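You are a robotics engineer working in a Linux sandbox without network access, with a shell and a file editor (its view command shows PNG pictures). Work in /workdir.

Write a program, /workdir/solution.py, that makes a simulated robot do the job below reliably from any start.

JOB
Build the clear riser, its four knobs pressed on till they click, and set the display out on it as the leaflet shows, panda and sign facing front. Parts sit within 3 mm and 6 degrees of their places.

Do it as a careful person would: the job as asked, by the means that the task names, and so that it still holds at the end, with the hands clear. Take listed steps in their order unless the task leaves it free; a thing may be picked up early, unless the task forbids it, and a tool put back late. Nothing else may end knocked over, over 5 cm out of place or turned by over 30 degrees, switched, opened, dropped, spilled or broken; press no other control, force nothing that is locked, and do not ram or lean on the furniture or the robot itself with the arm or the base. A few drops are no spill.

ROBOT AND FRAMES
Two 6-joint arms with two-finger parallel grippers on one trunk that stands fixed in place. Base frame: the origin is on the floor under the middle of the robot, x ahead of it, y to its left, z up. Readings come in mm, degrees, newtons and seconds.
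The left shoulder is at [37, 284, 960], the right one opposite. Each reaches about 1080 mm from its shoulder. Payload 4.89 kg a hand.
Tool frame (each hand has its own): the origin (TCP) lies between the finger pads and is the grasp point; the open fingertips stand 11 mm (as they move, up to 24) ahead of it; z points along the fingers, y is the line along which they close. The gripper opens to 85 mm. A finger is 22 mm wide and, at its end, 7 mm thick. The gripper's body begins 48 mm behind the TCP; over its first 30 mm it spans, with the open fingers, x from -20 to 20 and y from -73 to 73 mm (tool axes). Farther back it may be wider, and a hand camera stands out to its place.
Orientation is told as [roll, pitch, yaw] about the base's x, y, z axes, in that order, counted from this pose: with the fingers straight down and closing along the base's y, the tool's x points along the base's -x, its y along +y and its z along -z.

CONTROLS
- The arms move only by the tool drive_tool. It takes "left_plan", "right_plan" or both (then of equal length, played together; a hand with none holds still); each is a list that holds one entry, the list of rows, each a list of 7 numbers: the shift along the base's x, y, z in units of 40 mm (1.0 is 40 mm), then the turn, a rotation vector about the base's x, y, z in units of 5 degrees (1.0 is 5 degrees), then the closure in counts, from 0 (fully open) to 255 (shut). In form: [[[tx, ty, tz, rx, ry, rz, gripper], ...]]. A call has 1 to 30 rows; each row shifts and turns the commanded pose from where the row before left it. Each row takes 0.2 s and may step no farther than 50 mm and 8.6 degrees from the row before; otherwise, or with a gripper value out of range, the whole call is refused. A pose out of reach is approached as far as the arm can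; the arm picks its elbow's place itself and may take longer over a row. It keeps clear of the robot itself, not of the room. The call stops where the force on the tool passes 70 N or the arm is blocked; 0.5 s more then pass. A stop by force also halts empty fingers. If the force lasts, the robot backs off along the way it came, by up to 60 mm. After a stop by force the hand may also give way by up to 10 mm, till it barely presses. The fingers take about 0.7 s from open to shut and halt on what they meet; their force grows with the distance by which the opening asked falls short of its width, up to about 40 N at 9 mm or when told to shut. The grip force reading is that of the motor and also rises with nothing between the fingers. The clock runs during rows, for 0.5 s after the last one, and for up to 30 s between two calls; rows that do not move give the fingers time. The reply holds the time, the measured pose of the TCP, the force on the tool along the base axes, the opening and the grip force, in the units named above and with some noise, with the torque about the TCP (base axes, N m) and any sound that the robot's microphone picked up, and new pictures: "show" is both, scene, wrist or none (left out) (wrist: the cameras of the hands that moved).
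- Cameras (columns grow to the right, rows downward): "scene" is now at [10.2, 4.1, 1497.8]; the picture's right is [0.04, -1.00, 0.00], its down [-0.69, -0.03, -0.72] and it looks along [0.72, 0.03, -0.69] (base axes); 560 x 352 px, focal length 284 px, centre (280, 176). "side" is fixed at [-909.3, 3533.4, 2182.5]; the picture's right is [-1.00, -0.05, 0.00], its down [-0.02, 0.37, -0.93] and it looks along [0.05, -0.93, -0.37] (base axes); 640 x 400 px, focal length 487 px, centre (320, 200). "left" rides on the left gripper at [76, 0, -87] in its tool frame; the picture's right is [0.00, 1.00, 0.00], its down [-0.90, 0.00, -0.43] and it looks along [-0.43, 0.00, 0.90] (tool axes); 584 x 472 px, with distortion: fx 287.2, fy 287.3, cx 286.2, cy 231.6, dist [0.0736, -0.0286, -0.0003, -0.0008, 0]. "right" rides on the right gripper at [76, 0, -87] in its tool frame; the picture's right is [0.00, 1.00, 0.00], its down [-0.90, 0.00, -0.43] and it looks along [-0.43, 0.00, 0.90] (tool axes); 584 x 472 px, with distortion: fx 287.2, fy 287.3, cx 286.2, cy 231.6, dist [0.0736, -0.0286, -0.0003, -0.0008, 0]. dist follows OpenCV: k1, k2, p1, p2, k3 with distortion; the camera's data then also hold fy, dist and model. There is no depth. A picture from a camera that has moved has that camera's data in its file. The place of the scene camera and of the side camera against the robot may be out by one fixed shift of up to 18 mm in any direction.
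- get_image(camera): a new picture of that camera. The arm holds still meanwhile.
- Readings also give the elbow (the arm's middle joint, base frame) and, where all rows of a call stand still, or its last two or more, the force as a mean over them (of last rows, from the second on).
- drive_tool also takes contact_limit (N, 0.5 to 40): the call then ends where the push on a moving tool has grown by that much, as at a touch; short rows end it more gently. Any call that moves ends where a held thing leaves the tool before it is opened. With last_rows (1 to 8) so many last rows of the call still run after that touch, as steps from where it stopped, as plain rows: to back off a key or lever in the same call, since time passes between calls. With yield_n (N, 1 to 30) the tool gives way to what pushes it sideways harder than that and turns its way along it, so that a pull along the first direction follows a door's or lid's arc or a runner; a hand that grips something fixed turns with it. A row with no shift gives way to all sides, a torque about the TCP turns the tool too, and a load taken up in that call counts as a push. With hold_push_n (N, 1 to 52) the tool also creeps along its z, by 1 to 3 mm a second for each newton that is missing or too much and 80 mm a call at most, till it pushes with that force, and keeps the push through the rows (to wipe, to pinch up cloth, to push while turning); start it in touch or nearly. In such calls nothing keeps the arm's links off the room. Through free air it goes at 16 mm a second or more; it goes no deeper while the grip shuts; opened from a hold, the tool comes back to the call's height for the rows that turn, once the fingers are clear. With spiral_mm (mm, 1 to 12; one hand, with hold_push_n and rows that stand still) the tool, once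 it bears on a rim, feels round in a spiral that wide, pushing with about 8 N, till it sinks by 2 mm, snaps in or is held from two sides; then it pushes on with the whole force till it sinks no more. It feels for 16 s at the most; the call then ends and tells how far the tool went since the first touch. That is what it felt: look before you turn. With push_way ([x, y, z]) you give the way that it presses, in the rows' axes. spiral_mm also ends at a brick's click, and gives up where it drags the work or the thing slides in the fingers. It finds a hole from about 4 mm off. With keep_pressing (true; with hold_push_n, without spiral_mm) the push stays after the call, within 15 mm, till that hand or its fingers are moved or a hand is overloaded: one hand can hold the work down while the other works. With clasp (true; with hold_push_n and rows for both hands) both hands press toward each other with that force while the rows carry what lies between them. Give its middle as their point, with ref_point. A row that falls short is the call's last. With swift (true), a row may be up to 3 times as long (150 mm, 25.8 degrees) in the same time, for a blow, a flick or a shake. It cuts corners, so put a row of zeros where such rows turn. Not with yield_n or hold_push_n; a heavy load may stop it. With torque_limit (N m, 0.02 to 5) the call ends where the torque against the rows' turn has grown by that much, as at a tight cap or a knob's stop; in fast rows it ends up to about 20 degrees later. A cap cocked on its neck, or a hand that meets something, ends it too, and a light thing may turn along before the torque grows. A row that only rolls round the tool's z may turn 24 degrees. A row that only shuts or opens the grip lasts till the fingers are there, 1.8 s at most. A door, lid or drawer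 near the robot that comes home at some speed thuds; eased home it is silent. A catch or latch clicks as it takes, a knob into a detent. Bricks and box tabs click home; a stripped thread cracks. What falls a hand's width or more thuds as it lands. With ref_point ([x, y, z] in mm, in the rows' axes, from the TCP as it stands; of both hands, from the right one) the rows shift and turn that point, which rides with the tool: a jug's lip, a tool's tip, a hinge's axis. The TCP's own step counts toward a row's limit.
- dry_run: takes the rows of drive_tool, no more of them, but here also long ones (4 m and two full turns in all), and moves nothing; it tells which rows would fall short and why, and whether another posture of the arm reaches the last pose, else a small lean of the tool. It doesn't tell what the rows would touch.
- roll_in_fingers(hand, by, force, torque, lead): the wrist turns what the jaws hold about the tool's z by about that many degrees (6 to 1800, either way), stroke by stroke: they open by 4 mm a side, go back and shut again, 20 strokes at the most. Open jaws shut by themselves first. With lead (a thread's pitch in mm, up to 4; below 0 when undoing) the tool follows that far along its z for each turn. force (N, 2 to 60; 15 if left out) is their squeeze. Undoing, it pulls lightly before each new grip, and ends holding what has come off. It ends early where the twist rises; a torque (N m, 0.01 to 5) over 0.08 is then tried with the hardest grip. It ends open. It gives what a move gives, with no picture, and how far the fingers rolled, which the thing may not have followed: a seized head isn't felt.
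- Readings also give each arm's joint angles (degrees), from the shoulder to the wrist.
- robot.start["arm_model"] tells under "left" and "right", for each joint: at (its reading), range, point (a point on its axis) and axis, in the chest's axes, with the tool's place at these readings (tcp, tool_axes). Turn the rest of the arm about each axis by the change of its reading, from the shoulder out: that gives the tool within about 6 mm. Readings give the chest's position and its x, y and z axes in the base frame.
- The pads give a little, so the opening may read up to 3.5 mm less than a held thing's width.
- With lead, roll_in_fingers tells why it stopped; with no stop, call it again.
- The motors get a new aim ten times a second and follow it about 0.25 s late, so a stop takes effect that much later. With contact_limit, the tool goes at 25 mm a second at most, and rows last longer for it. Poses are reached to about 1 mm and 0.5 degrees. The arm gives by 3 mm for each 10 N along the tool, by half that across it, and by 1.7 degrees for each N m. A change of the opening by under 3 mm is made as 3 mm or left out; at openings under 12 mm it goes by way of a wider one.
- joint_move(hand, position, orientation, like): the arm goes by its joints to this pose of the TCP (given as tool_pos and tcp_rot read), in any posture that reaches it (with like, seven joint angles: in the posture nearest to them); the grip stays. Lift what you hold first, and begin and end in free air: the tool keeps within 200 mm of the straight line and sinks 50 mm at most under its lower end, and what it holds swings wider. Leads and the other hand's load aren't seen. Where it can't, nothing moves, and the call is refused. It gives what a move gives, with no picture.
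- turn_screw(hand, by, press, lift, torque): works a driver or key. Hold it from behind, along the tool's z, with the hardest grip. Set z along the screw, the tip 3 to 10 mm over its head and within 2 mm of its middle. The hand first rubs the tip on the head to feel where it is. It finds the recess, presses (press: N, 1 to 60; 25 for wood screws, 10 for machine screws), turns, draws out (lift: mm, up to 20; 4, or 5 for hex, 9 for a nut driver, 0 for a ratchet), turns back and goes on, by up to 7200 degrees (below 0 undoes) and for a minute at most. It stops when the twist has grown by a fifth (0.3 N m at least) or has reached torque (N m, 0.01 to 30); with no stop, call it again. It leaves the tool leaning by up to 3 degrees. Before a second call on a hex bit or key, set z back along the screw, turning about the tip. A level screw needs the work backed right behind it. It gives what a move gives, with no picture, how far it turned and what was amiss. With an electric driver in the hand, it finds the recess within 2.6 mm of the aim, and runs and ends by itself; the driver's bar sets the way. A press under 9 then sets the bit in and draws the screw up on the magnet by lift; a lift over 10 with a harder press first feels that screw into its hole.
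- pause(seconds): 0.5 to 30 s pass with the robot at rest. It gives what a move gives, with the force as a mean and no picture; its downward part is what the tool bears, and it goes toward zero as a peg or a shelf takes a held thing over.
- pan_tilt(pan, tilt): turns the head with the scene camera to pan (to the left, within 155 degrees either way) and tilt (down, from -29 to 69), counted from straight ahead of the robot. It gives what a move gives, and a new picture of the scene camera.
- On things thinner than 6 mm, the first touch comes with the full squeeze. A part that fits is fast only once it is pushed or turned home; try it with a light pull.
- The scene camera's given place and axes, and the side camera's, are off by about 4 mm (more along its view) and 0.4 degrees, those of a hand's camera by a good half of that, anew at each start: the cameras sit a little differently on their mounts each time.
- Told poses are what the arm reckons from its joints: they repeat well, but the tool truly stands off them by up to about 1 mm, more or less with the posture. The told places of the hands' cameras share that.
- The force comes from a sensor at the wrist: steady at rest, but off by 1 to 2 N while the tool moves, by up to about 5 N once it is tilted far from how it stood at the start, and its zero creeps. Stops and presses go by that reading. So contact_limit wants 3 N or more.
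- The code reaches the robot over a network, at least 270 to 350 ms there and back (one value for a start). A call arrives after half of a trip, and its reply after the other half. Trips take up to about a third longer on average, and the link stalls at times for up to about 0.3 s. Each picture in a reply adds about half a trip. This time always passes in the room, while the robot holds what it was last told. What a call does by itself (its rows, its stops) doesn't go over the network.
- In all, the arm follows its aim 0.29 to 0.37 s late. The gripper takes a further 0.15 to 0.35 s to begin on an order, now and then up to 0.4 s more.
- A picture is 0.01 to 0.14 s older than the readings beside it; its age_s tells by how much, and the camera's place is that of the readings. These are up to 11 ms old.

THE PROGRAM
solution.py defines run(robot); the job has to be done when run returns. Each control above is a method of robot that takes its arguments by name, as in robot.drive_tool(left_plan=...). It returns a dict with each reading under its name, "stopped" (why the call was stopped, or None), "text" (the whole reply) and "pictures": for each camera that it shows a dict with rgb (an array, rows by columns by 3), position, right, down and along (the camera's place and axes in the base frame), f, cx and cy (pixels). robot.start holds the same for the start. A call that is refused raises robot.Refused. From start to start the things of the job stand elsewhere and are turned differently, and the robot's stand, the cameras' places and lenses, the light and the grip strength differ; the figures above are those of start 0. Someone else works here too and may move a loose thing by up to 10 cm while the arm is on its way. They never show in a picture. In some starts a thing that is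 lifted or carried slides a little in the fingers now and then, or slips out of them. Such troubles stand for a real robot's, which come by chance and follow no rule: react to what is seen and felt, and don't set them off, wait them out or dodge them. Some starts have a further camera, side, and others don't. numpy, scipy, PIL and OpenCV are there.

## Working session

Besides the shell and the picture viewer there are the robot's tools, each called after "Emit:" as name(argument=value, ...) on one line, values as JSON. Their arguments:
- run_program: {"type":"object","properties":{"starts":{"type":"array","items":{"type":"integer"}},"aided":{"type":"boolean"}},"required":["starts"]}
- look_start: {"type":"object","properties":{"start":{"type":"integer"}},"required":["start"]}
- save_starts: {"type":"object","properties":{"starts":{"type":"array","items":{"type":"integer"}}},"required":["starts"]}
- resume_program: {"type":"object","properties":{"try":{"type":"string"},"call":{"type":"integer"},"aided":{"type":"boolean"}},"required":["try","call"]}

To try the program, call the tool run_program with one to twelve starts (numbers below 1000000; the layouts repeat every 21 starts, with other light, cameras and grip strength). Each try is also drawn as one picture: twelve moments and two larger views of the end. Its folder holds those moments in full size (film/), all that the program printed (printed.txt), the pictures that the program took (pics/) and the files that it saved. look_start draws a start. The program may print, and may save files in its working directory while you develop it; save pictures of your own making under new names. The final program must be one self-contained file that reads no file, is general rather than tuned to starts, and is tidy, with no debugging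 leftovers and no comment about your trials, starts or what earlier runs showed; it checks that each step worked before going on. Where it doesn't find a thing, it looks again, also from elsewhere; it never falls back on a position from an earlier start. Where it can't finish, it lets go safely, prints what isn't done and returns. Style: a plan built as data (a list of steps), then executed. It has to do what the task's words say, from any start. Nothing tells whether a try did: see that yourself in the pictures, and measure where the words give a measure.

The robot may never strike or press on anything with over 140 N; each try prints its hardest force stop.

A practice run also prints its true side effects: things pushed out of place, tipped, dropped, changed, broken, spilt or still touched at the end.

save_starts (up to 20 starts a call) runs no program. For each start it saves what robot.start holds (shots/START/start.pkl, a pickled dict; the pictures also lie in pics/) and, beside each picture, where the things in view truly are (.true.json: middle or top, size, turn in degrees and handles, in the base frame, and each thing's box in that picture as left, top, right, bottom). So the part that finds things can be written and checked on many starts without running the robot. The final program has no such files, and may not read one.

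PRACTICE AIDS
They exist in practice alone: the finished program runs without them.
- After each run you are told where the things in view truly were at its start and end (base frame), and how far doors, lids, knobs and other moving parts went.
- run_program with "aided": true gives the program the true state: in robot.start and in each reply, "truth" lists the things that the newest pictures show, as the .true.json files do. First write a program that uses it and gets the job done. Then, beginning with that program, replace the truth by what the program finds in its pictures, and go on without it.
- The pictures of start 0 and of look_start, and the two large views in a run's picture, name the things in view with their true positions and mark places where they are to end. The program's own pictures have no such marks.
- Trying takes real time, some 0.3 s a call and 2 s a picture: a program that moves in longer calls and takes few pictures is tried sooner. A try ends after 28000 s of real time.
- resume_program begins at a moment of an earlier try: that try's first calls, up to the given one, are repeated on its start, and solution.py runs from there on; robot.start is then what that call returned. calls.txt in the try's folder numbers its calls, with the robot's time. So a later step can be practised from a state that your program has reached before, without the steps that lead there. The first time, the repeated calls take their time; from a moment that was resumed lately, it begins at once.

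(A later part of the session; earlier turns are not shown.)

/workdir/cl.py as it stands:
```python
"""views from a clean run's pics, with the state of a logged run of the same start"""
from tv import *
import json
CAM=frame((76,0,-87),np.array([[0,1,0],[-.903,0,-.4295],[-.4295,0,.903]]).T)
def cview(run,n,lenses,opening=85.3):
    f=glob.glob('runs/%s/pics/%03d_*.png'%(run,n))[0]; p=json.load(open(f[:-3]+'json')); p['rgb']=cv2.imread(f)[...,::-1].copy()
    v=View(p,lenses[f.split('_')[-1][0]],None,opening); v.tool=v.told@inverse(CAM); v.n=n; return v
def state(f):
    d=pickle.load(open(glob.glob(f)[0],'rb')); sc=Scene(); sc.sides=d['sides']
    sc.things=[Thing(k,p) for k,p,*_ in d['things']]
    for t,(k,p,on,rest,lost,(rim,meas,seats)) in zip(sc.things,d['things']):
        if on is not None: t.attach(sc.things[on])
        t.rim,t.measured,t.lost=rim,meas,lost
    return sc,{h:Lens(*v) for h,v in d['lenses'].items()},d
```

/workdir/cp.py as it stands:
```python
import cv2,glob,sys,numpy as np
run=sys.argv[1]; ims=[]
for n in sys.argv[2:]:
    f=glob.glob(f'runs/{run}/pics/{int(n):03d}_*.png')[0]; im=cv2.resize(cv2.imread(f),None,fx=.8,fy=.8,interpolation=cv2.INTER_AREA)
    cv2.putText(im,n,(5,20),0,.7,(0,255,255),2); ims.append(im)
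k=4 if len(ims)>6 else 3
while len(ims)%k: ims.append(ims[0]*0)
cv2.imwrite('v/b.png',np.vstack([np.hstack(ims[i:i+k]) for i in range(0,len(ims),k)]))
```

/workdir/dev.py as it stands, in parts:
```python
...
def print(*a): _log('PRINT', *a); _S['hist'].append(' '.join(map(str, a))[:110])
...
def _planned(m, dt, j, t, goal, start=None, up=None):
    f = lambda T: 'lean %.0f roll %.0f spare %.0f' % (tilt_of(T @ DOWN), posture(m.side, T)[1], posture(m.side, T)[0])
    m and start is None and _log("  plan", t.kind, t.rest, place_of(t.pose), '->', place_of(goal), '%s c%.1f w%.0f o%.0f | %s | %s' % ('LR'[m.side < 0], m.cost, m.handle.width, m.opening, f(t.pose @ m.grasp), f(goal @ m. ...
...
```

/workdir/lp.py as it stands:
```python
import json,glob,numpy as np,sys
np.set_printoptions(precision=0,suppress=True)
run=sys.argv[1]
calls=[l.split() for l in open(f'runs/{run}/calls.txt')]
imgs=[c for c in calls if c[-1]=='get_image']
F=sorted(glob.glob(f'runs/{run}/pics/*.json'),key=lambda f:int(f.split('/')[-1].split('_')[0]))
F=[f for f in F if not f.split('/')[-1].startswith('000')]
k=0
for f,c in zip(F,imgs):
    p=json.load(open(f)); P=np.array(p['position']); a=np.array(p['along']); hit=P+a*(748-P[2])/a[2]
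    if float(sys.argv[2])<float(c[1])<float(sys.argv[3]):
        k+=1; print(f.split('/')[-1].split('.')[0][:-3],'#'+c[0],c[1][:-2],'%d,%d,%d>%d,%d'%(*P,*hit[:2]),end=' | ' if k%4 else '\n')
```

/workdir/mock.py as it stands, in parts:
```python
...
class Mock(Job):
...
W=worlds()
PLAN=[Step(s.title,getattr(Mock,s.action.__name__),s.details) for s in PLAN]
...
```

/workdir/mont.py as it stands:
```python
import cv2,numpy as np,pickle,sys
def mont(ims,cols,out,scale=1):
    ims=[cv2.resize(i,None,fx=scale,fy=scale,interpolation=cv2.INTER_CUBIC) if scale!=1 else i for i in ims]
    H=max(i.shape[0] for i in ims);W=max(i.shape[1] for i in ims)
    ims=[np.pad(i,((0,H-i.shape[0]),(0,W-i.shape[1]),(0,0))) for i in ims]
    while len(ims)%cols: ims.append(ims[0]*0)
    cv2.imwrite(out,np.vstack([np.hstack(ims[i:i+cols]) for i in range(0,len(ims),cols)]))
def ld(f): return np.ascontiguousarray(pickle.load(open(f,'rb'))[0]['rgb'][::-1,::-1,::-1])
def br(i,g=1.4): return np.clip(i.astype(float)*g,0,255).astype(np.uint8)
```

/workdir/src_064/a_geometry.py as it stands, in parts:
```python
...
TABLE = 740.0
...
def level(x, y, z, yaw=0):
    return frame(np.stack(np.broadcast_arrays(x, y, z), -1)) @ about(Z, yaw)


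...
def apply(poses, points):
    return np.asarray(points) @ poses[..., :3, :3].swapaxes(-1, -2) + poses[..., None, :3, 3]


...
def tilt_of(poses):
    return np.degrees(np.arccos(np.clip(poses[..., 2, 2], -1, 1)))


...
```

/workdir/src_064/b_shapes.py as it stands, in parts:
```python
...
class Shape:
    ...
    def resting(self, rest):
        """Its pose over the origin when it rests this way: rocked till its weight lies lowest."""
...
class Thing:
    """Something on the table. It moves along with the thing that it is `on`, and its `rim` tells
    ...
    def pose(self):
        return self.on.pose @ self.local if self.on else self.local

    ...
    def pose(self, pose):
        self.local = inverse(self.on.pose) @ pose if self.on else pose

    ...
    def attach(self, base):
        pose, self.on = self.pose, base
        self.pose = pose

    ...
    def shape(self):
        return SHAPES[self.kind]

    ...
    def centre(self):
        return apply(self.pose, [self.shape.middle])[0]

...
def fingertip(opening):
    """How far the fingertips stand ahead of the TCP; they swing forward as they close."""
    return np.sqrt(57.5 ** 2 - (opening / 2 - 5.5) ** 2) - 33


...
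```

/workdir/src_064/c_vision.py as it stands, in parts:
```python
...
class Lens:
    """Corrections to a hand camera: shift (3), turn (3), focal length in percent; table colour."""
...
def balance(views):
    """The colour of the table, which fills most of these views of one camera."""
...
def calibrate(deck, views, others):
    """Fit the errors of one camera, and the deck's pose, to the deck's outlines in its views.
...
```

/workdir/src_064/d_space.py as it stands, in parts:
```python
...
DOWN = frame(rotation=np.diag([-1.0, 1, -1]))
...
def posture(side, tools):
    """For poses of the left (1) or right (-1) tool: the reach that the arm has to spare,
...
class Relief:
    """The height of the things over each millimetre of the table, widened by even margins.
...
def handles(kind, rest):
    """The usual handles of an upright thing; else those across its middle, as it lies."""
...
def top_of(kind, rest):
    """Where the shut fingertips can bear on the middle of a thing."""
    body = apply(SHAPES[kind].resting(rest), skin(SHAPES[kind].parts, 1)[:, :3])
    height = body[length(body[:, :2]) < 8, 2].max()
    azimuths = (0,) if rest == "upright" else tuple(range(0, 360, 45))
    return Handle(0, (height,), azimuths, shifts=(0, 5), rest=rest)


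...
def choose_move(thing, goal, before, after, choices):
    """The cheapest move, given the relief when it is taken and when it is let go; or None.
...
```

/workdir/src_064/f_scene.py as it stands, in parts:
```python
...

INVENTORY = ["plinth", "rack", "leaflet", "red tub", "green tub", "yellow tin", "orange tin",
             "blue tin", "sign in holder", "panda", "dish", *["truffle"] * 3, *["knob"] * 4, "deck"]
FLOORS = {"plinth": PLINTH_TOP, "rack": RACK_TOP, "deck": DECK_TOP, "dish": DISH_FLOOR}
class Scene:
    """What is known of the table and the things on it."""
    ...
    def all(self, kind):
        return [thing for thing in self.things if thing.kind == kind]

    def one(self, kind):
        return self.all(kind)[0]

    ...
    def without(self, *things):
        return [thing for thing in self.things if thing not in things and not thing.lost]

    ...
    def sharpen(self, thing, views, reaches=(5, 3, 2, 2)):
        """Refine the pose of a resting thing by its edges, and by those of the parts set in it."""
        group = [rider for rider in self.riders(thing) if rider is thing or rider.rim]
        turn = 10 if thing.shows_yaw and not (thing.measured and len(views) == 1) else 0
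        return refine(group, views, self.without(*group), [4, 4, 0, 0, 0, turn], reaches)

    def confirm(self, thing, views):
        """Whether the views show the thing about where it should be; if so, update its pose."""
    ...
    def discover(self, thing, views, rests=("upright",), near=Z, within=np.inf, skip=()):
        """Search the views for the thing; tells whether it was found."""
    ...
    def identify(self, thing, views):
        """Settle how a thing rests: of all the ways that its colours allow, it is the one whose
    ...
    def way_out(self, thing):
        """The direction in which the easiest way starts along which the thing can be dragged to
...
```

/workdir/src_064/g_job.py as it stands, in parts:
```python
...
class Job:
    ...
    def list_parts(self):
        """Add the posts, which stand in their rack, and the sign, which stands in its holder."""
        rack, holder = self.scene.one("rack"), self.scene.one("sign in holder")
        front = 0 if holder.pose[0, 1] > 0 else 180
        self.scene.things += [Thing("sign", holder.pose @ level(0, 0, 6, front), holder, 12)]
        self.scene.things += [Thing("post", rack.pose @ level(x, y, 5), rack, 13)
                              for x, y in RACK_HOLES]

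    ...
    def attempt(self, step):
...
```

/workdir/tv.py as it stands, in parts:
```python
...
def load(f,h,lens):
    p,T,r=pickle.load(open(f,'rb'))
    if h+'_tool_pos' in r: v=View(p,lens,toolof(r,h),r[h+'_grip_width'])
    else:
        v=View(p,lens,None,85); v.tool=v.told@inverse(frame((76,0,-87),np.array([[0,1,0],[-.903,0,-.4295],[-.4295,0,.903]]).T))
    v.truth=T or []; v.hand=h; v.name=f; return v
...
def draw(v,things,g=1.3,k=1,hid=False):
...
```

```bash
cd /workdir && cat > t87.py <<'E'
from tv import *
def w191():
    sides,T,i=pickle.load(open('v/w191.pkl','rb')); sc=Scene(); sc.sides=sides; sc.things=[Thing(k,p) for k,p,o in T]
    for t,(k,p,o) in zip(sc.things,T):
        if o is not None: t.attach(sc.things[o])
    return sc,sc.things[i]
if __name__=='__main__':
  sc,post=w191(); R=Relief(sc.without(post))
  for x,y,yaw in ((1107,-205,87),(1107,-223,87),(1107,-205,93),(1107,-223,93),(1080,-205,90),(1040,-205,90),(1000,-205,90),(1050,0,90),(1050,100,90),(1150,0,90),(1150,-300,60)):
    post.pose=level(x,y,TABLE,yaw)@post.shape.resting('lying 0'); t0=time.time()
    m=choose_move(post,post.pose,R,R,handles('post','lying 0')); m2=choose_move(post,post.pose,R,R,[top_of('post','lying 0')])
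    f=lambda m: m and np.array((m.cost,m.side,tilt_of(post.pose@m.grasp@DOWN),*posture(m.side,post.pose@m.grasp)[:2]))
    print(post.centre,post.pose[:3,2].round(2),f(m),f(m2),sc.way_out(post),'%.0fs'%(time.time()-t0))
E
python t87.py
```

```text
[1107.  -205.   747.5] [0.1 1.  0. ] None [11.5 -1.  45.  15.8  6.5] [-1.   0.1  0. ] 1s
[1107.  -223.   747.5] [0.1 1.  0. ] None [10.6 -1.  45.  20.1  5.6] [-1.   0.1  0. ] 1s
[1107.  -205.   747.5] [-0.1  1.   0. ] None [10.6 -1.  45.  20.4  1.2] [-1.  -0.1  0. ] 1s
[1107.  -223.   747.5] [-0.1  1.   0. ] None [ 9.4 -1.  40.  17.   0.4] [-1.  -0.1  0. ] 1s
[1080.  -205.   747.5] [0. 1. 0.] None [ 6.8 -1.  35.  27.7  4.4] [-1.  0.  0.] 1s
[1040.  -205.   747.5] [0. 1. 0.] None [ 2.7 -1.  20.  23.6  5. ] [-1.  0.  0.] 1s
[1000.  -205.   747.5] [0. 1. 0.] None [ 1.2 -1.  10.  22.3  5.2] [-1.  0.  0.] 1s
[1050.     0.   747.5] [0. 1. 0.] None [ 19.1  -1.   51.5   8.8 -29. ] [-0.9 -0.4  0. ] 1s
[1050.   100.   747.5] [0. 1. 0.] None [  9.6   1.   37.1  20.9 -35.9] [-1.  0.  0.] 1s
[1150.     0.   747.5] [0. 1. 0.] None None [-0.9 -0.4  0. ] 1s
[1150.  -300.   747.5] [0.5 0.9 0. ] None None [-0.5 -0.9  0. ] 0s
```

```bash
cd /workdir && sed -n 20,60p tv.py && cat > t88.py <<'E'
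from cl import *
from t87 import w191
sc,post=w191(); run='064_start191'
L={'l':Lens(),'r':Lens()}
F=sorted(int(f.split('/')[-1][:3]) for f in glob.glob(f'runs/{run}/pics/*_right.png'))[1:4]
L['r'].grey=balance([cview(run,n,L) for n in F])
post.pose=level(1107,-205,TABLE,94)@post.shape.resting('lying 0')
V=[cview(run,n,L) for n in (128,130,132)]
print(sc.discover(post,V,post.shape.rests,np.array([880,-215,740.]),220),post.centre,post.pose[:3,2].round(2))
for ns in ((135,137,139,141),(192,194,196,198),(206,208,211,213),(221,223,225,227)):
    V=[cview(run,n,L) for n in ns]
    print(sc.identify(post,V),post.centre,post.pose[:3,2].round(2))
V=[cview(run,n,L) for n in (192,194,196,198)]
cv2.imwrite('v/a.png',np.vstack([np.hstack([draw(v,[post]) for v in V[i:i+2]]) for i in (0,2)]))
E
python t88.py
```

```text
    if hid: m=v.hidden(); im[m&~(cv2.erode(m.astype(np.uint8),np.ones((3,3)))>0)]=(255,0,255)
    if k!=1: im=cv2.resize(im,None,fx=k,fy=k,interpolation=cv2.INTER_CUBIC)
    for t in things:
        P=contour(v,[t])[0]
        for u in ((v.project(P)+.5)*k-.5).round().astype(int):
            if 0<=u[0]<im.shape[1] and 0<=u[1]<im.shape[0]: im[u[1],u[0]]=(255,255,0)
    return im[::-1,::-1].copy()
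def crop(v,t,size=200,g=1.4,things=None,kmax=5):
    uv=v.project(apply(t.pose,t.shape.points)); m=(uv.max(0)+uv.min(0))/2; k=min(kmax,(size-10)/(np.ptp(uv,axis=0).max()+10)); c=size/2
    im=br(cv2.warpAffine(v.picture['rgb'][...,::-1],np.array([[-k,0,c+k*m[0]],[0,-k,c+k*m[1]]]),(size,size),flags=cv2.INTER_CUBIC),g).copy()
    for o in things or [t]:
        P=contour(v,[o])[0]
        for p in (c-k*(v.project(P)-m)).round().astype(int):
            if 0<=p.min() and p.max()<size: im[p[1],p[0]]=(255,255,0)
    return im
DIRS=sorted(glob.glob('/workdir/runs/005_start*')+glob.glob('/workdir/runs/007_start*'),key=lambda d:int(d.split('start')[1])%21)
class Shot:
    def __init__(s,f):
        d=pickle.load(open(f,'rb')); s.__dict__.update(d); s.name=f
        d['picture']['rgb']=cv2.imdecode(d['picture']['rgb'],1)
        s.view=View(d['picture'],Lens(d['error'],d['grey']),d['tool'],d['opening'])
        s.scene=Scene(); s.scene.sides=d['sides']
        T=[Thing(k,p,lost=l) for k,p,o,r,l,pl in d['things']]
        for t,e in zip(T,d['things']): t.attach(T[e[2]] if e[2] is not None else None); t.rim,t.measured=e[5][:2] if e[5] else (0,False)
        s.scene.things=s.things=T; s.held=T[d['held']] if d['held'] is not None else None
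def shots(run,*nums): return [Shot(glob.glob(f'/workdir/runs/{run}/p{n:03d}_*.pkl')[0]) for n in nums]
def sheet(S,cols=3,out='v/a.png',k=1,marks=True,g=1.3):
    ims=[]
    for s in S:
        im=draw(s.view,[t for t in s.things if not t.lost] if marks else [],g=g,k=k); cv2.putText(im,s.name.split('runs/')[1][:-4],(4,14),0,.45,(0,255,255)); ims.append(im)
    mont(ims,cols,out)
True [1080.7 -206.3  747.5] [-0.1 -1.   0. ]
True [1064.9 -206.7  744.6] [-0.1  1.  -0. ]
False [1062.4 -208.8  750.8] [ 0.1 -1.  -0.1]
True [1062.2 -206.7  750.9] [-0.1  1.   0.1]
True [1062.4 -208.8  750.7] [ 0.1 -1.  -0.1]
```

View /workdir/v/a.png

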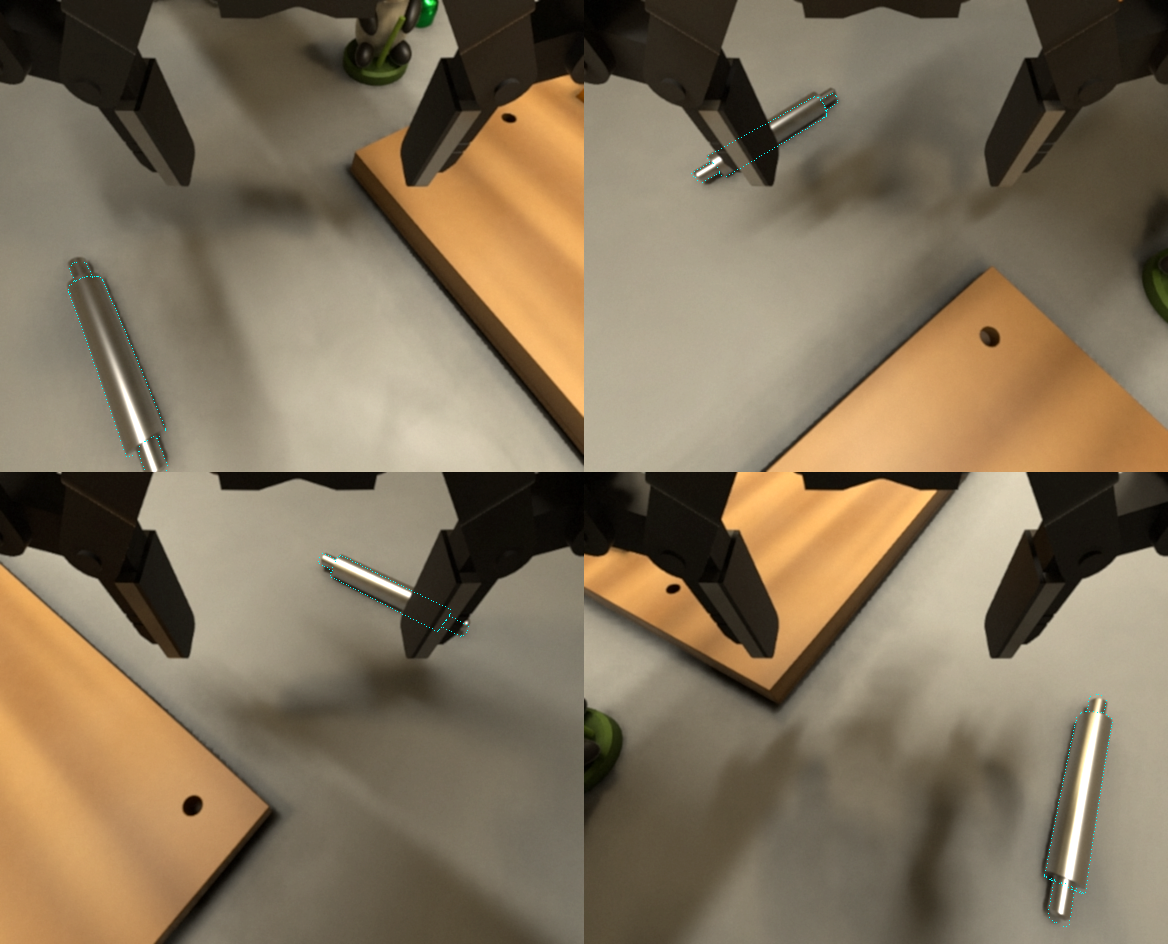

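```bash
cd /workdir && cat > t89.py <<'E'
from cl import *
from t87 import w191
sc,post=w191(); run='064_start191'
L={'l':Lens(),'r':Lens()}
F=sorted(int(f.split('/')[-1][:3]) for f in glob.glob(f'runs/{run}/pics/*_right.png'))
L['r'].grey=balance([cview(run,n,L) for n in F[1:4]])
post.pose=level(1065,-205,TABLE,94)@post.shape.resting('lying 0')
for a in (135,192,206,221,235,249,266,280,296,310,326,340,356,365,379,395,404,413):
    i=F.index(a); V=[cview(run,n,L) for n in F[i:i+4]]
    ok=sc.identify(post,V); R=Relief(sc.without(post)); m=choose_move(post,post.pose,R,R,[top_of('post',post.rest)]); T=post.pose@m.grasp
    tip=apply(T,[(-11,0,fingertip(0)),(11,0,fingertip(0))])
    print(a,ok,post.centre,post.pose[:3,2].round(3).tolist(),post.rest,'tips',*(tip-post.centre),'way',sc.way_out(post))
for ns in ((259,261,263),(388,390,392),(430,432,434)):
    print(sc.discover(post,[cview(run,n,L) for n in ns],post.shape.rests,np.array([1080,-215,740.]),100),post.centre)
print(top_of('post','lying 0'))
E
python t89.py; sed -n 160,186p runs/064_start191/calls.txt | tr '\n' ';'; python lp.py 064_start191 1200 1600
```

```text
135 True [1062.4 -206.1  749.6] [-0.094, 0.994, 0.055] lying 0 tips [-7.2 -0.8  1.9] [-27.1  -2.2  -7.4] way [-0.8 -0.5  0. ]
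192 True [1061.9 -208.7  750.5] [0.106, -0.992, -0.073] lying 0 tips [-7.2 -0.9  1.9] [-27.1  -2.4  -7.4] way [-0.8 -0.5  0. ]
206 True [1061.7 -206.8  751.7] [-0.106, 0.992, 0.073] lying 0 tips [-7.2 -0.9  1.9] [-27.1  -2.4  -7.4] way [-1.  -0.1  0. ]
221 False [1061.6 -206.1  751.8] [-0.118, 0.989, 0.091] lying 0 tips [-7.2 -1.   1.9] [-27.1  -2.5  -7.4] way [-1.  -0.1  0. ]
235 True [1063.  -206.8  750.8] [-0.108, 0.991, 0.076] lying 0 tips [-7.2 -0.9  1.9] [-27.1  -2.4  -7.4] way [-1.  -0.1  0. ]
249 True [1070.3 -205.8  750.8] [-0.108, 0.991, 0.076] lying 0 tips [-7.2 -0.9  1.9] [-26.2  -2.2  -9.1] way [-0.8 -0.5  0. ]
266 False [1070.3 -205.9  750.8] [-0.108, 0.991, 0.076] lying 0 tips [-7.2 -0.9  1.9] [-26.2  -2.2  -9.1] way [-1.  -0.1  0. ]
280 True [1079.  -205.4  750.8] [-0.12, 0.99, 0.076] lying 0 tips [-5.7 -1.1  4.9] [-24.7  -2.5  -6.1] way [-1.  -0.1  0. ]
296 False [1078.9 -205.1  750.8] [-0.108, 0.991, 0.076] lying 0 tips [-7.2 -0.9  1.9] [-26.2  -2.2  -9.1] way [-1.  -0.1  0. ]
310 False [1087.9 -207.1  750.6] [0.12, -0.99, -0.076] lying 0 tips [-5.  -1.1  6.2] [-23.   -2.3  -6.4] way [-1.  -0.1  0. ]
326 True [1087.6 -204.6  750.8] [-0.108, 0.991, 0.076] lying 0 tips [-5.  -1.   6.2] [-23.   -2.   -6.4] way [-1.  -0.1  0. ]
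340 False [1099.2 -220.   747.6] [0.096, -0.995, -0.005] lying 0 tips [-5.1 -0.5  6.2] [-23.   -2.2  -6.4] way [-1.  -0.1  0. ]
356 False [1096.5 -206.9  751.5] [0.106, -0.992, -0.073] lying 0 tips [-5.  -1.   6.2] [-23.   -2.   -6.4] way [-1.  -0.1  0. ]
365 False [1096.3 -206.1  750.7] [0.108, -0.991, -0.076] lying 0 tips [-5.  -1.   6.2] [-23.   -2.   -6.4] way [-1.  -0.1  0. ]
379 False [1106.8 -205.9  747.8] [-0.021, -1.0, -0.005] lying 0 tips [-3.4  0.   9. ] [-19.    0.4  -6.5] way [-1.  0.  0.]
395 False [1104.2 -205.6  751.8] [0.152, -0.982, -0.11] lying 0 tips [-4.1 -1.5  7.5] [-21.   -2.5  -6.6] way [-1.  -0.2  0. ]
404 False [1103.3 -204.5  751.9] [-0.152, 0.982, 0.11] lying 0 tips [-4.1 -1.5  7.5] [-21.   -2.5  -6.6] way [-1.  -0.2  0. ]
413 False [1104.9 -205.5  750.7] [0.116, -0.99, -0.073] lying 0 tips [-4.2 -1.1  7.6] [-21.   -2.   -6.6] way [-1.  -0.1  0. ]
True [1064.1 -209.8  760. ]
True [1098.  -205.1  760. ]
True [1125.  -211.7  747.5]
Handle(width=0, depths=(np.float64(14.99975439396546),), azimuths=(0, 45, 90, 135, 180, 225, 270, 315), at=(0, 0), shifts=(0, 5), squeeze=12, gap=7, lean=55, behind=11, hover=0, cost=0, rest='lying 0')
160 470.2 s get_image;161 474.6 s drive_tool;162 474.9 s get_image;163 479.2 s drive_tool;164 479.6 s get_image;165 492.1 s drive_tool;166 493.4 s drive_tool;167 497.6 s drive_tool;168 501.5 s drive_tool;169 503.4 s drive_tool;170 508.8 s drive_tool;171 509.1 s get_image;172 513.5 s drive_tool;173 513.8 s get_image;174 518.2 s drive_tool;175 518.5 s get_image;176 522.9 s drive_tool;177 523.2 s get_image;178 536.5 s drive_tool;179 537.8 s drive_tool;180 542.1 s drive_tool;181 546.0 s drive_tool;182 547.9 s drive_tool;183 553.4 s drive_tool;184 553.7 s get_image;185 558.1 s drive_tool;186 558.5 s get_image;455_l #404 1211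 970,228,951>920,145 | 457_l #406 1215 873,213,962>951,148 | 459_l #408 1220 878,119,942>949,178 | 461_l #410 1225 971,102,957>922,188
465_ri #413 1237 733,-231,1007>699,-414 | 468_ri #416 1245 732,-608,1008>700,-426 | 471_ri #419 1256 665,-134,905>628,-199 | 473_ri #421 1260 572,-148,905>629,-197
475_ri #423 1265 573,-243,904>629,-194 | 477_ri #425 1270 665,-259,905>628,-195 | 480_ri #428 1281 949,-230,1007>918,-413 | 483_ri #431 1290 949,-597,1007>917,-414
487_ri #434 1300 713,-63,917>672,-132 | 489_ri #436 1305 619,-77,917>680,-129 | 491_ri #438 1309 619,-171,918>681,-119 | 493_ri #440 1314 711,-187,917>670,-116
496_ri #443 1326 666,-41,904>628,-106 | 498_ri #445 1331 572,-60,905>629,-108 | 500_ri #447 1335 572,-153,904>630,-105 | 502_ri #449 1340 664,-168,905>627,-104
505_ri #452 1351 732,48,1007>700,-134 | 508_ri #455 1360 731,-328,1007>700,-144 | 512_l #458 1372 641,82,918>600,13 | 514_l #460 1376 549,68,918>611,16
516_l #462 1381 550,-26,918>611,25 | 518_l #464 1386 641,-42,918>600,28 | 521_l #467 1397 683,68,918>642,-2 | 523_l #469 1402 591,52,918>652,0
525_l #471 1407 590,-40,917>653,11 | 527_l #473 1411 683,-58,917>642,12 | 530_l #476 1423 628,138,906>590,74 | 532_l #478 1427 536,124,906>593,76
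534_l #480 1432 536,30,905>593,79 | 536_l #482 1437 628,15,906>590,80 | 540_ri #485 1451 872,13,1007>840,-167 | 543_ri #488 1460 950,-328,1007>919,-146
546_l #491 1471 732,327,1008>701,145 | 549_l #494 1480 732,-49,1007>701,134 | 552_l #497 1489 950,327,1008>918,145 | 555_l #500 1498 871,-14,1008>839,169
558_l #503 1508 699,117,918>658,46 | 560_l #505 1513 606,103,918>668,50 | 562_l #507 1517 607,7,918>668,59 | 565_l #509 1522 699,-7,918>658,62
568_l #512 1534 734,607,1008>701,424 | 571_l #515 1542 734,232,1008>702,417 | 574_l #518 1552 950,599,1008>920,417 | 577_l #521 1561 950,231,1008>919,415
```

```bash
cd /workdir && python lp.py 064_start186 1330 2350
```

```text
536_ri #481 1338 652,184,1054>870,194 | 538_ri #483 1344 785,-235,958>841,-320 | 540_ri #485 1347 785,-235,1069>870,-364 | 542_ri #487 1351 743,-155,1022>824,-295
544_ri #489 1354 661,-300,1023>823,-298 | 546_ri #491 1358 743,-444,1023>825,-304 | 548_ri #493 1366 887,-219,957>787,-390 | 550_ri #495 1371 678,-257,957>830,-385
552_ri #497 1376 678,-467,956>831,-341 | 554_ri #499 1381 887,-505,956>787,-334 | 556_ri #501 1390 766,-297,958>816,-384 | 563_ri #507 1408 730,36,1135>721,219
569_ri #513 1423 748,45,1070>742,195 | 571_ri #515 1428 816,-245,961>887,-169 | 576_ri #520 1443 679,-29,1006>801,-22 | 581_ri #525 1454 679,-28,1000>800,-23
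583_ri #527 1459 844,-399,943>936,-331 | 590_ri #533 1477 792,-21,1051>697,129 | 595_ri #538 1489 792,-22,1051>696,128 | 598_l #541 1504 637,-110,896>618,-178
603_l #546 1517 754,49,1006>758,-72 | 608_l #551 1527 753,50,1008>758,-76 | 611_ri #554 1539 888,-170,872>991,-143 | 619_ri #561 1555 826,34,1022>906,-107
621_ri #563 1559 741,-112,1024>903,-112 | 623_ri #565 1563 825,-255,1023>905,-115 | 625_ri #567 1571 923,-78,904>848,-206 | 627_ri #569 1576 836,-91,921>962,-197
629_ri #571 1581 836,-232,864>921,-160 | 631_ri #573 1585 969,-257,864>915,-161 | 633_ri #575 1603 847,-130,895>911,-160 | 644_ri #586 1633 923,-76,904>849,-205
647_ri #588 1638 836,-89,922>961,-196 | 649_ri #590 1643 836,-230,865>921,-159 | 651_ri #592 1647 968,-254,865>913,-158 | 654_ri #595 1661 924,-195,923>915,-115
662_ri #603 1680 836,-15,1023>918,-155 | 664_ri #605 1684 753,-159,1022>916,-161 | 666_ri #607 1688 835,-303,1022>916,-163 | 668_ri #609 1696 920,-70,904>847,-198
670_ri #611 1701 835,-81,922>961,-190 | 672_ri #613 1705 835,-223,864>919,-151 | 674_ri #615 1710 968,-247,863>912,-152 | 677_ri #618 1724 918,-196,924>921,-115
686_ri #626 1743 837,-15,1023>918,-156 | 688_ri #628 1747 753,-158,1023>915,-160 | 690_ri #630 1751 837,-304,1023>917,-164 | 692_ri #632 1759 919,-71,904>845,-200
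694_ri #634 1763 838,-82,921>963,-188 | 696_ri #636 1768 837,-223,863>921,-152 | 698_ri #638 1773 968,-247,864>913,-151 | 701_ri #641 1786 920,-184,925>921,-121
709_ri #649 1805 837,-14,1022>917,-155 | 711_ri #651 1809 754,-159,1022>916,-158 | 713_ri #653 1813 837,-304,1023>919,-164 | 716_ri #655 1821 918,-69,903>844,-198
718_ri #657 1825 836,-81,922>960,-187 | 720_ri #659 1830 836,-222,864>920,-151 | 722_ri #661 1835 967,-245,864>912,-149 | 725_ri #664 1848 926,-182,925>916,-121
733_ri #672 1865 839,-14,1023>920,-155 | 735_ri #674 1869 753,-157,1022>916,-158 | 737_ri #676 1873 837,-302,1023>918,-163 | 739_ri #678 1881 919,-68,904>845,-197
741_ri #680 1886 837,-81,921>963,-188 | 743_ri #682 1891 835,-220,865>921,-149 | 745_ri #684 1895 968,-245,863>913,-151 | 748_ri #687 1909 918,-182,926>920,-120
757_ri #695 1927 838,-14,1024>917,-153 | 759_ri #697 1931 753,-157,1022>916,-156 | 761_ri #699 1935 837,-303,1022>918,-163 | 763_ri #701 1943 917,-70,911>839,-203
765_ri #703 1948 835,-81,922>961,-187 | 767_ri #705 1953 835,-221,864>920,-150 | 769_ri #707 1957 966,-246,864>912,-151 | 771_ri #709 1965 913,-290,819>924,-89
779_ri #717 1985 837,-13,1023>918,-153 | 781_ri #719 1989 753,-159,1023>914,-159 | 783_ri #721 1993 838,-303,1022>917,-163 | 785_ri #723 2002 919,-69,904>844,-199
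787_ri #725 2006 837,-80,922>963,-187 | 789_ri #727 2011 837,-223,863>921,-152 | 791_ri #729 2016 967,-245,865>912,-149 | 795_ri #732 2030 920,-180,925>924,-117
805_ri #742 2059 923,-77,904>848,-206 | 807_ri #744 2064 837,-89,922>963,-196 | 809_ri #746 2068 836,-229,864>921,-159 | 811_ri #748 2073 968,-255,864>914,-159
813_ri #750 2083 846,-160,894>916,-159 | 818_ri #755 2096 651,-30,1009>774,-23 | 823_ri #760 2105 651,-29,1014>779,-23 | 833_ri #769 2138 645,70,1031>800,-114
835_ri #771 2143 644,-125,1013>791,48 | 842_ri #778 2161 644,70,1031>801,-115 | 844_ri #780 2166 645,-123,1013>791,49 | 846_ri #782 2173 676,-354,894>744,-372
852_ri #788 2189 709,-27,1008>832,-21 | 857_ri #793 2198 709,-26,1014>835,-20 | 859_ri #795 2202 623,184,1096>827,183 | 861_ri #797 2206 640,-32,1096>846,-31
864_l #800 2216 642,310,931>720,386 | 869_l #805 2231 571,125,1020>730,130 | 875_l #811 2248 570,123,969>702,130 | 878_l #813 2251 631,187,1096>837,188
880_l #815 2254 641,-32,1096>846,-32 | 882_l #817 2261 731,360,946>871,359 | 888_l #823 2279 569,53,1064>795,64 | 894_l #829 2297 568,53,929>696,59
896_l #831 2301 631,187,1097>837,185 | 898_l #833 2304 641,-32,1096>847,-32 | 901_ri #836 2316 749,43,1072>742,199 | 909_ri #844 2331 751,44,1070>743,198
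911_ri #846 2337 623,183,1097>828,182 | 913_ri #848 2340 641,-31,1096>846,-31 | 
```

```bash
cd /workdir && python cp.py 064_start186 621 627 633 647 654 670 701 771 787 795 807 813
```

```text
(no output)
```

View /workdir/v/b.png

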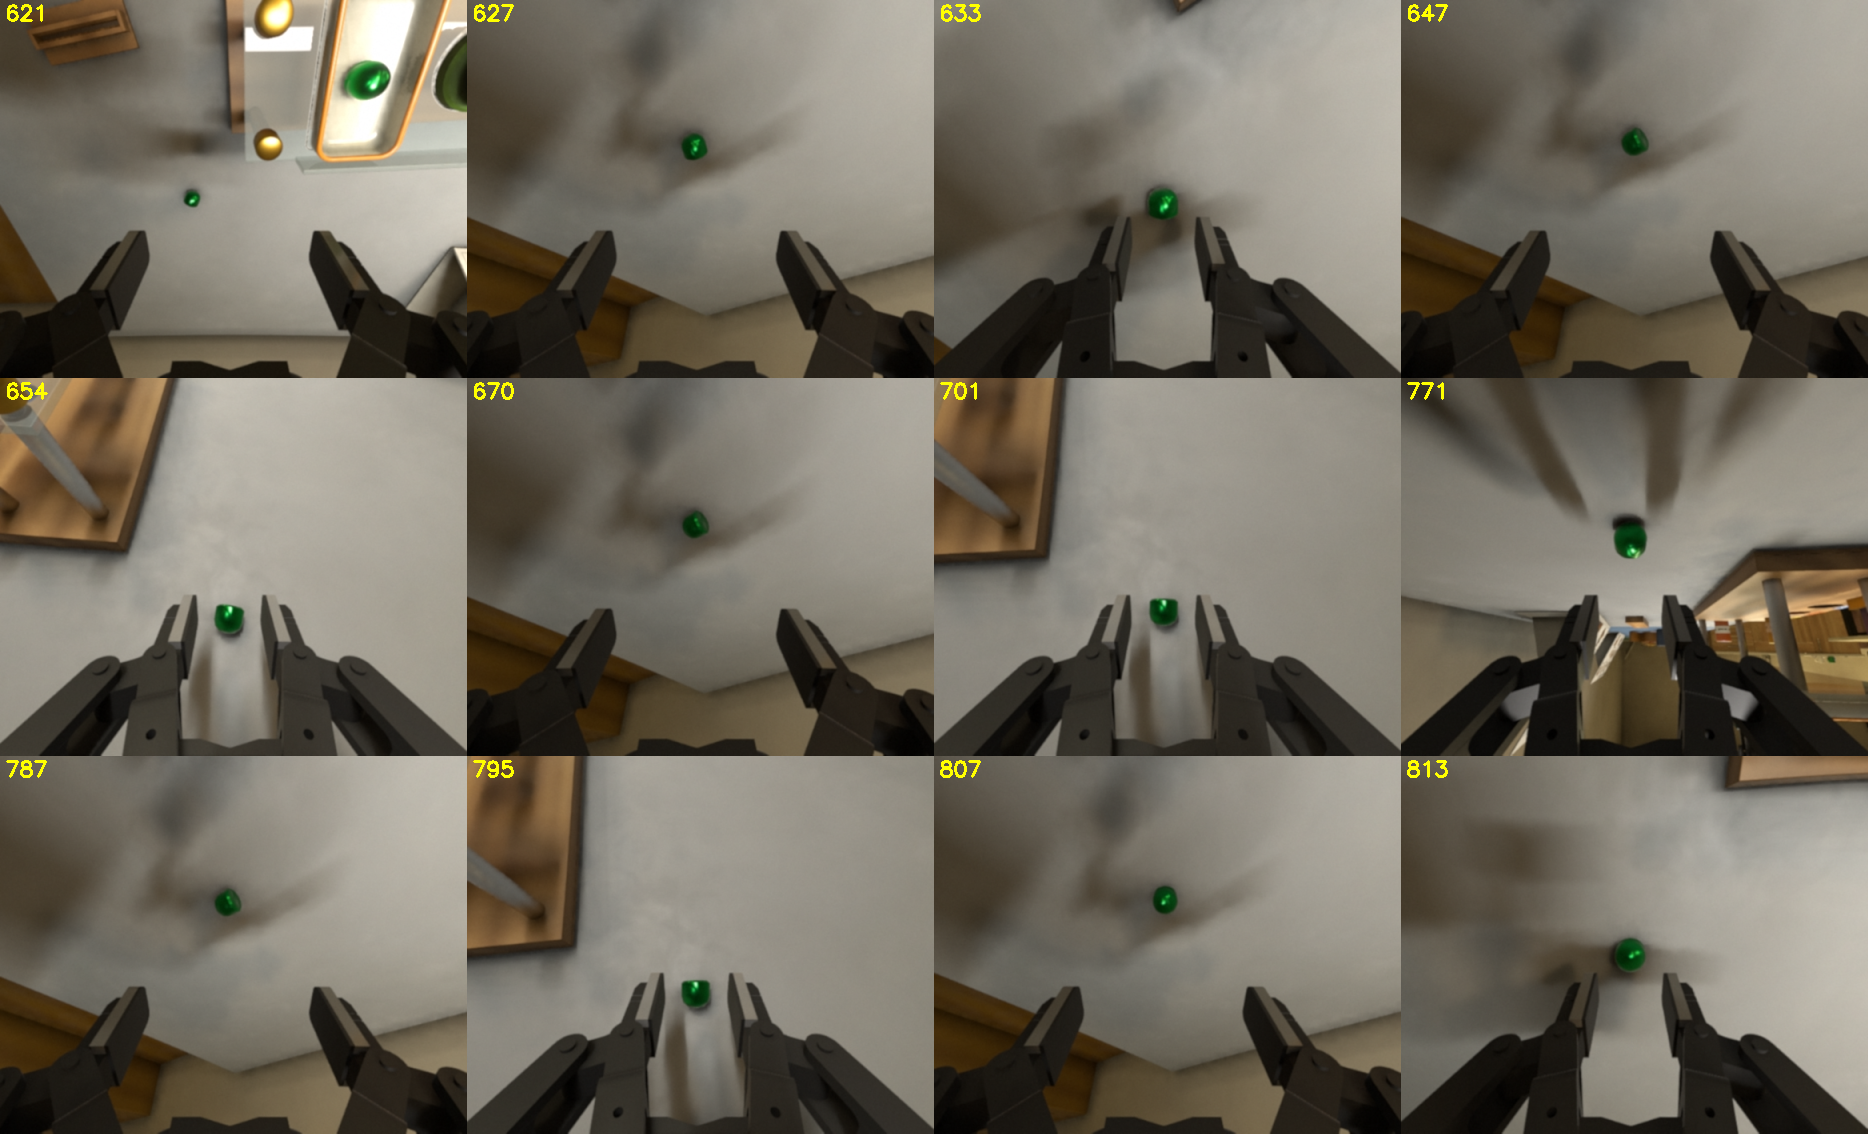

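```bash
cd /workdir && cat > t90.py <<'E'
from cl import *
from t87 import w191
sc,post=w191(); run='064_start186'
L={'l':Lens(),'r':Lens()}
F=sorted(int(f.split('/')[-1][:3]) for f in glob.glob(f'runs/{run}/pics/*_right.png'))
L['r'].grey=balance([cview(run,n,L) for n in F[1:4]])
deck=Thing('deck',level(733,150,TABLE,-88)); sc.things=[deck]
V=[cview(run,n,L) for n in F[4:12]]; sc.sharpen(deck,V,(12,8,5)); print(calibrate(deck,V,[]),L['r'].error)
t=Thing('truffle',level(915,-155,TABLE)); sc.things=[t]
for a,b in ((625,633),(644,654),(668,677),(692,701),(716,725),(739,748),(763,771),(785,795),(805,813)):
    i=F.index(a); V=[cview(run,n,L) for n in F[i:i+4]]
    ok=sc.identify(t,V); v=cview(run,b,L,36); T=v.tool; c0=t.centre
    tip=apply(T,[(-11,0,fingertip(21.6)),(11,0,fingertip(21.6))]); tip=tip[tip[:,2].argmin()]
    ax=t.pose[:3,2]; sc.confirm(t,[v])
    print(a,ok,t.rest,c0,ax.round(2).tolist(),'lean %.0f'%tilt_of(T@DOWN),'z',T[:3,2].round(2).tolist(),'corner along %.1f across %.1f'%((tip-c0)[:2]@ax[:2],np.cross(ax,tip-c0)[2]),'glance',t.centre-c0)
print(handles('truffle','lying 0'))
E
python t90.py
```

```text
2498 [-0.7 -4.6 -1.2  0.   0.1 -0.   0.1]
625 True lying 0 [ 917.  -162.8  750.8] [-0.9, 0.43, 0.0] lean 0 z [0.0, 0.0, -1.0] corner along 11.5 across 0.4 glance [-1.9  0.   0. ]
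644 True lying 0 [ 920.8 -159.   750.8] [0.12, -0.99, 0.0] lean 50 z [-0.09, 0.76, -0.64] corner along 7.3 across 0.1 glance [-0.4 -0.6  0. ]
668 True lying 0 [ 920.4 -159.8  750.8] [-0.03, -1.0, 0.0] lean 50 z [0.03, 0.77, -0.64] corner along 7.4 across -0.3 glance [0.2 0.2 0. ]
692 True lying 0 [ 921.4 -159.3  750.8] [-0.0, -1.0, 0.0] lean 45 z [0.01, 0.7, -0.71] corner along 8.3 across -0.7 glance [-0.1  0.4  0. ]
716 True lying 0 [ 921.6 -156.4  750.8] [0.16, -0.99, 0.0] lean 45 z [-0.11, 0.7, -0.71] corner along 10.1 across 0.3 glance [ 0.  -1.5  0. ]
739 True lying 0 [ 921.4 -156.5  750.8] [0.16, -0.99, 0.0] lean 45 z [0.01, 0.7, -0.71] corner along 9.5 across -3.7 glance [-0.3 -1.1  0. ]
763 True lying 0 [ 920.7 -157.9  750.8] [-0.06, -1.0, 0.0] lean 45 z [0.04, 0.71, -0.71] corner along 8.0 across 0.1 glance [ 0.3 -0.9  0. ]
785 True lying 0 [ 921.1 -155.   750.8] [-0.06, -1.0, 0.0] lean 45 z [0.04, 0.71, -0.71] corner along 8.2 across 1.0 glance [ 0.6 -2.   0. ]
805 True upright [ 922.5 -159.5  749.7] [0.0, 0.0, 1.0] lean 0 z [0.0, 0.0, -1.0] corner along 0.0 across 0.0 glance [ 0.1 -0.4  0. ]
[Handle(width=np.float64(21.6), depths=(1.2,), azimuths=(0, 180), at=(0, 0), shifts=(0, -2, 2), squeeze=3.5, gap=7, lean=55, behind=11, hover=0, cost=0, rest='lying 0'), Handle(width=np.float64(19.600000000000005), depths=(1.2,), azimuths=(90, 270), at=(0, 0), shifts=(0, -2, 2), squeeze=3.5, gap=7, lean=55, behind=11, hover=0, cost=0, rest='lying 0')]
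```

```bash
cd /workdir && sed -n 70,140p dev.py | cut -c1-250; cat > mk.py <<'E'
"""hand-made states for resuming the clean runs 064_start191 / 186"""
import sys; sys.argv=sys.argv[:1]
from mock import *
import cl
def lenses(run,deckpose,sc):
    L={'l':Lens(),'r':Lens()}
    for h in ('right','left'):
        F=sorted(int(f.split('/')[-1][:3]) for f in glob.glob(f'runs/{run}/pics/*_{h}.png'))
        L[h[0]].grey=balance([cl.cview(run,n,L) for n in F[1:4]])
        deck=Thing('deck',deckpose); s=Scene(); s.sides=sc.sides; s.things=[deck]
        V=[cl.cview(run,n,L) for n in F[4:12]]; s.sharpen(deck,V,(12,8,5)); print(calibrate(deck,V,[]),L[h[0]].error)
    return {k:(l.error,l.grey) for k,l in L.items()}
def save(j,name,step,L,call):
    T=j.scene.things; ix=lambda t: T.index(t) if t else None
    import os; os.makedirs('runs/'+name,exist_ok=True)
    pickle.dump(dict(things=[(t.kind,t.pose,ix(t.on),t.rest,t.lost,(t.rim,t.measured,[])) for t in T],sides=j.scene.sides,held=None,grasp=None,step=step,
      placed={k:ix(t) for k,t in j.placed.items()},handle=None,asked=85,lenses=L,clicked=[],call=call),open(f'runs/{name}/p001_x_r.pkl','wb'))
titles=[s.title for s in PLAN]
j=Mock(*W[2],np.random.default_rng(0)); L=lenses('064_start191',j.scene.one('deck').pose,j.scene); j.list_parts()
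for st in PLAN[5:10]: j.attempt(st)
sc=j.scene; sc.one('plinth').pose=level(806,-53,TABLE,-90); sc.one('deck').pose=level(622,-63,TABLE,-90)
post=min([t for t in sc.all('post') if t.on.kind=='rack'],key=lambda t:t.centre[1]); post.attach(None); post.rim=0; post.pose=level(880,-215,TABLE); post.lost=True
save(j,'fake191',titles[10],L,100); print([(t.kind,t.centre.round()) for t in sc.things])
j=Mock(*W[18],np.random.default_rng(0)); L=lenses('064_start186',j.scene.one('deck').pose,j.scene); j.list_parts()
for st in PLAN[5:titles.index('lay truffle 2 in the dish')]: j.attempt(st)
sc=j.scene; sc.one('plinth').pose=level(718,77,TABLE,-87.2)
for k,p in (('orange tin',(700,360)),('blue tin',(800,360))): t=sc.one(k); t.attach(None); t.rim=0; t.pose=level(*p,TABLE)
a,b=[t for t in sc.all('truffle') if t.on is None]
a.pose=level(920.8,-159,TABLE,-83)@a.shape.resting('lying 0'); b.pose=level(750,-374,TABLE); print(a.pose[:3,2])
save(j,'fake186','lay truffle 2 in the dish',L,592)
E
python mk.py
```

```text
_wrap(Job, 'plan', _planned)
_wrap(Job, 'attempt', None, lambda j, s: (_S.update(job=j, step=s.title), _log('STEP', s.title, 'call', _S['n'])))
_calibrate = calibrate
def calibrate(*a):
    r = _calibrate(*a); _log('  calibrated %d' % r, np.round(a[1][0].lens.error, 2).tolist(), place_of(a[0].pose), '%.2f' % yaw_of(a[0].pose)); return r
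_run = run
def run(robot):
    try: _run(_Spy(robot))
    except Exception: _log(_tb.format_exc()); _bi.print(_tb.format_exc()[-160:])
    _log('END cpu %.0f' % _time.process_time(), 'calls', _S['n'], 'pics', _S['pic'])
    _pk.dump(_state(), open('end.pkl', 'wb')); _bi.print(len(_S['hist']) - 1, 'setbacks;', _S['hist'][-1:])
def _grade(T):
    get = lambda n: [o for o in T if n in o['name'] and 'block' not in o['name'] and 'rest' not in o['name']]
    pl = get('plinth')[0]; P = level(*pl['centre'][:2], 0, pl['yaw']); loc = lambda o: apply(inverse(P), [o['centre']])[0]
    d = lambda k: (MARKS[k][0], MARKS[k][1] + 35.5)
    want = [('post', (*a, 803), None) for a in POST_HOLES] + [('tin', (*a, 776.8), None) for a in SOCKETS.values()] + [('knob', (*a, 859), None) for a in POST_HOLES]
    pairs = [(np.array(w[:2]), min(get(n), key=lambda o: length(loc(o) - w))['centre'][:2]) for n, w, _ in want[:7] if get(n)]
    pairs = [(a, b) for a, b in pairs if length(apply(P, [(*a, 0)])[0, :2] - b) < 5]
    if len(pairs) > 2:
        f = least_squares(lambda v: np.concatenate([apply(P @ level(v[0], v[1], 0, v[2]), [(*a, 0)])[0, :2] - b for a, b in pairs] + [v * .2]), np.zeros(3)).x; P = P @ level(f[0], f[1], 0, f[2])
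    want += [('sign', (*SLOT, 790), 360), ('deck', (0, 35.5, 860), 360), ('tub', (*d('green tub'), 894), 180), ('tub', (*d('red tub'), 894), 180), ('panda', (*d('panda'), 890), 360), ('dish', (*d('dish'), 860), 180)]
    want += [('truffle', (d('dish')[0], d('dish')[1] + y, 863.8), None) for y in (29, 0, -29)]; out = []
    for n, w, rep in want:
        if not get(n): out.append(n + ' unseen'); continue
        o = min(get(n), key=lambda o: length(loc(o) - w)); e = loc(o) - w; y = ((o['yaw'] - yaw_of(P) + rep / 2) % rep - rep / 2) if rep else 0
        bad = length(e) > 3 or abs(y) > 6 or o.get('tilt', 0) > 6
        if bad or length(e) > 1.8 or abs(y) > 3: out.append('%s%s %s y%.0f t%s' % ('BAD ' * int(bad), n, e.round(1).tolist() if length(e) < 15 else 'far', y, o.get('tilt', 0)))
    return '; '.join(out) or 'all within 1.8'
_run2 = run
def run(robot):
    _run2(robot)
    T = robot.get_image(camera='scene').get('truth')
    if T: _pk.dump(T, open('endtruth.pkl', 'wb')); _log('PRINT GRADE', _grade(T))
2357 [ 0.1 -1.2  2.9  0.6 -0.  -0.2 -0.2]
2222 [-1.4  1.7 -1.7 -0.1 -0.  -0.1 -0.5]
[('plinth', array([806., -53., 756.])), ('rack', array([929., 258., 749.])), ('leaflet', array([1128.,  260.,  872.])), ('red tub', array([1134., -290.,  784.])), ('green tub', array([ 869., -457.,  784.])), ('yellow tin', array([681., 216., 771.])), ('orange tin', array([941., 419., 771.])), ('blue tin', array([775., 209., 771.])), ('sign in holder', array([ 716., -434.,  773.])), ('panda', array([ 824., -323.,  779.])), ('dish', array([1027., -313.,  750.])), ('truffle', array([ 756., -348.,  750.])), ('truffle', array([ 868., -548.,  750.])), ('truffle', array([ 662., -340.,  750.])), ('knob', array([855., 183., 749.])), ('knob', array([757., 374., 749.])), ('knob', array([858., 224.,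 749.])), ('knob', array([777., 266., 749.])), ('deck', array([622., -63., 755.])), ('sign', array([ 716., -434.,  776.])), ('post', array([880., 110., 804.])), ('post', array([ 880., -215.,  797.])), ('post', array([928., 282., 802.])), ('post', array([924., 330., 802.]))]
2499 [-0.7 -4.6 -1.2  0.   0.1 -0.   0.2]
1922 [ 0.1 -0.9  4.5 -0.  -0.2 -0.  -0.1]
[ 0.1 -1.   0. ]
```

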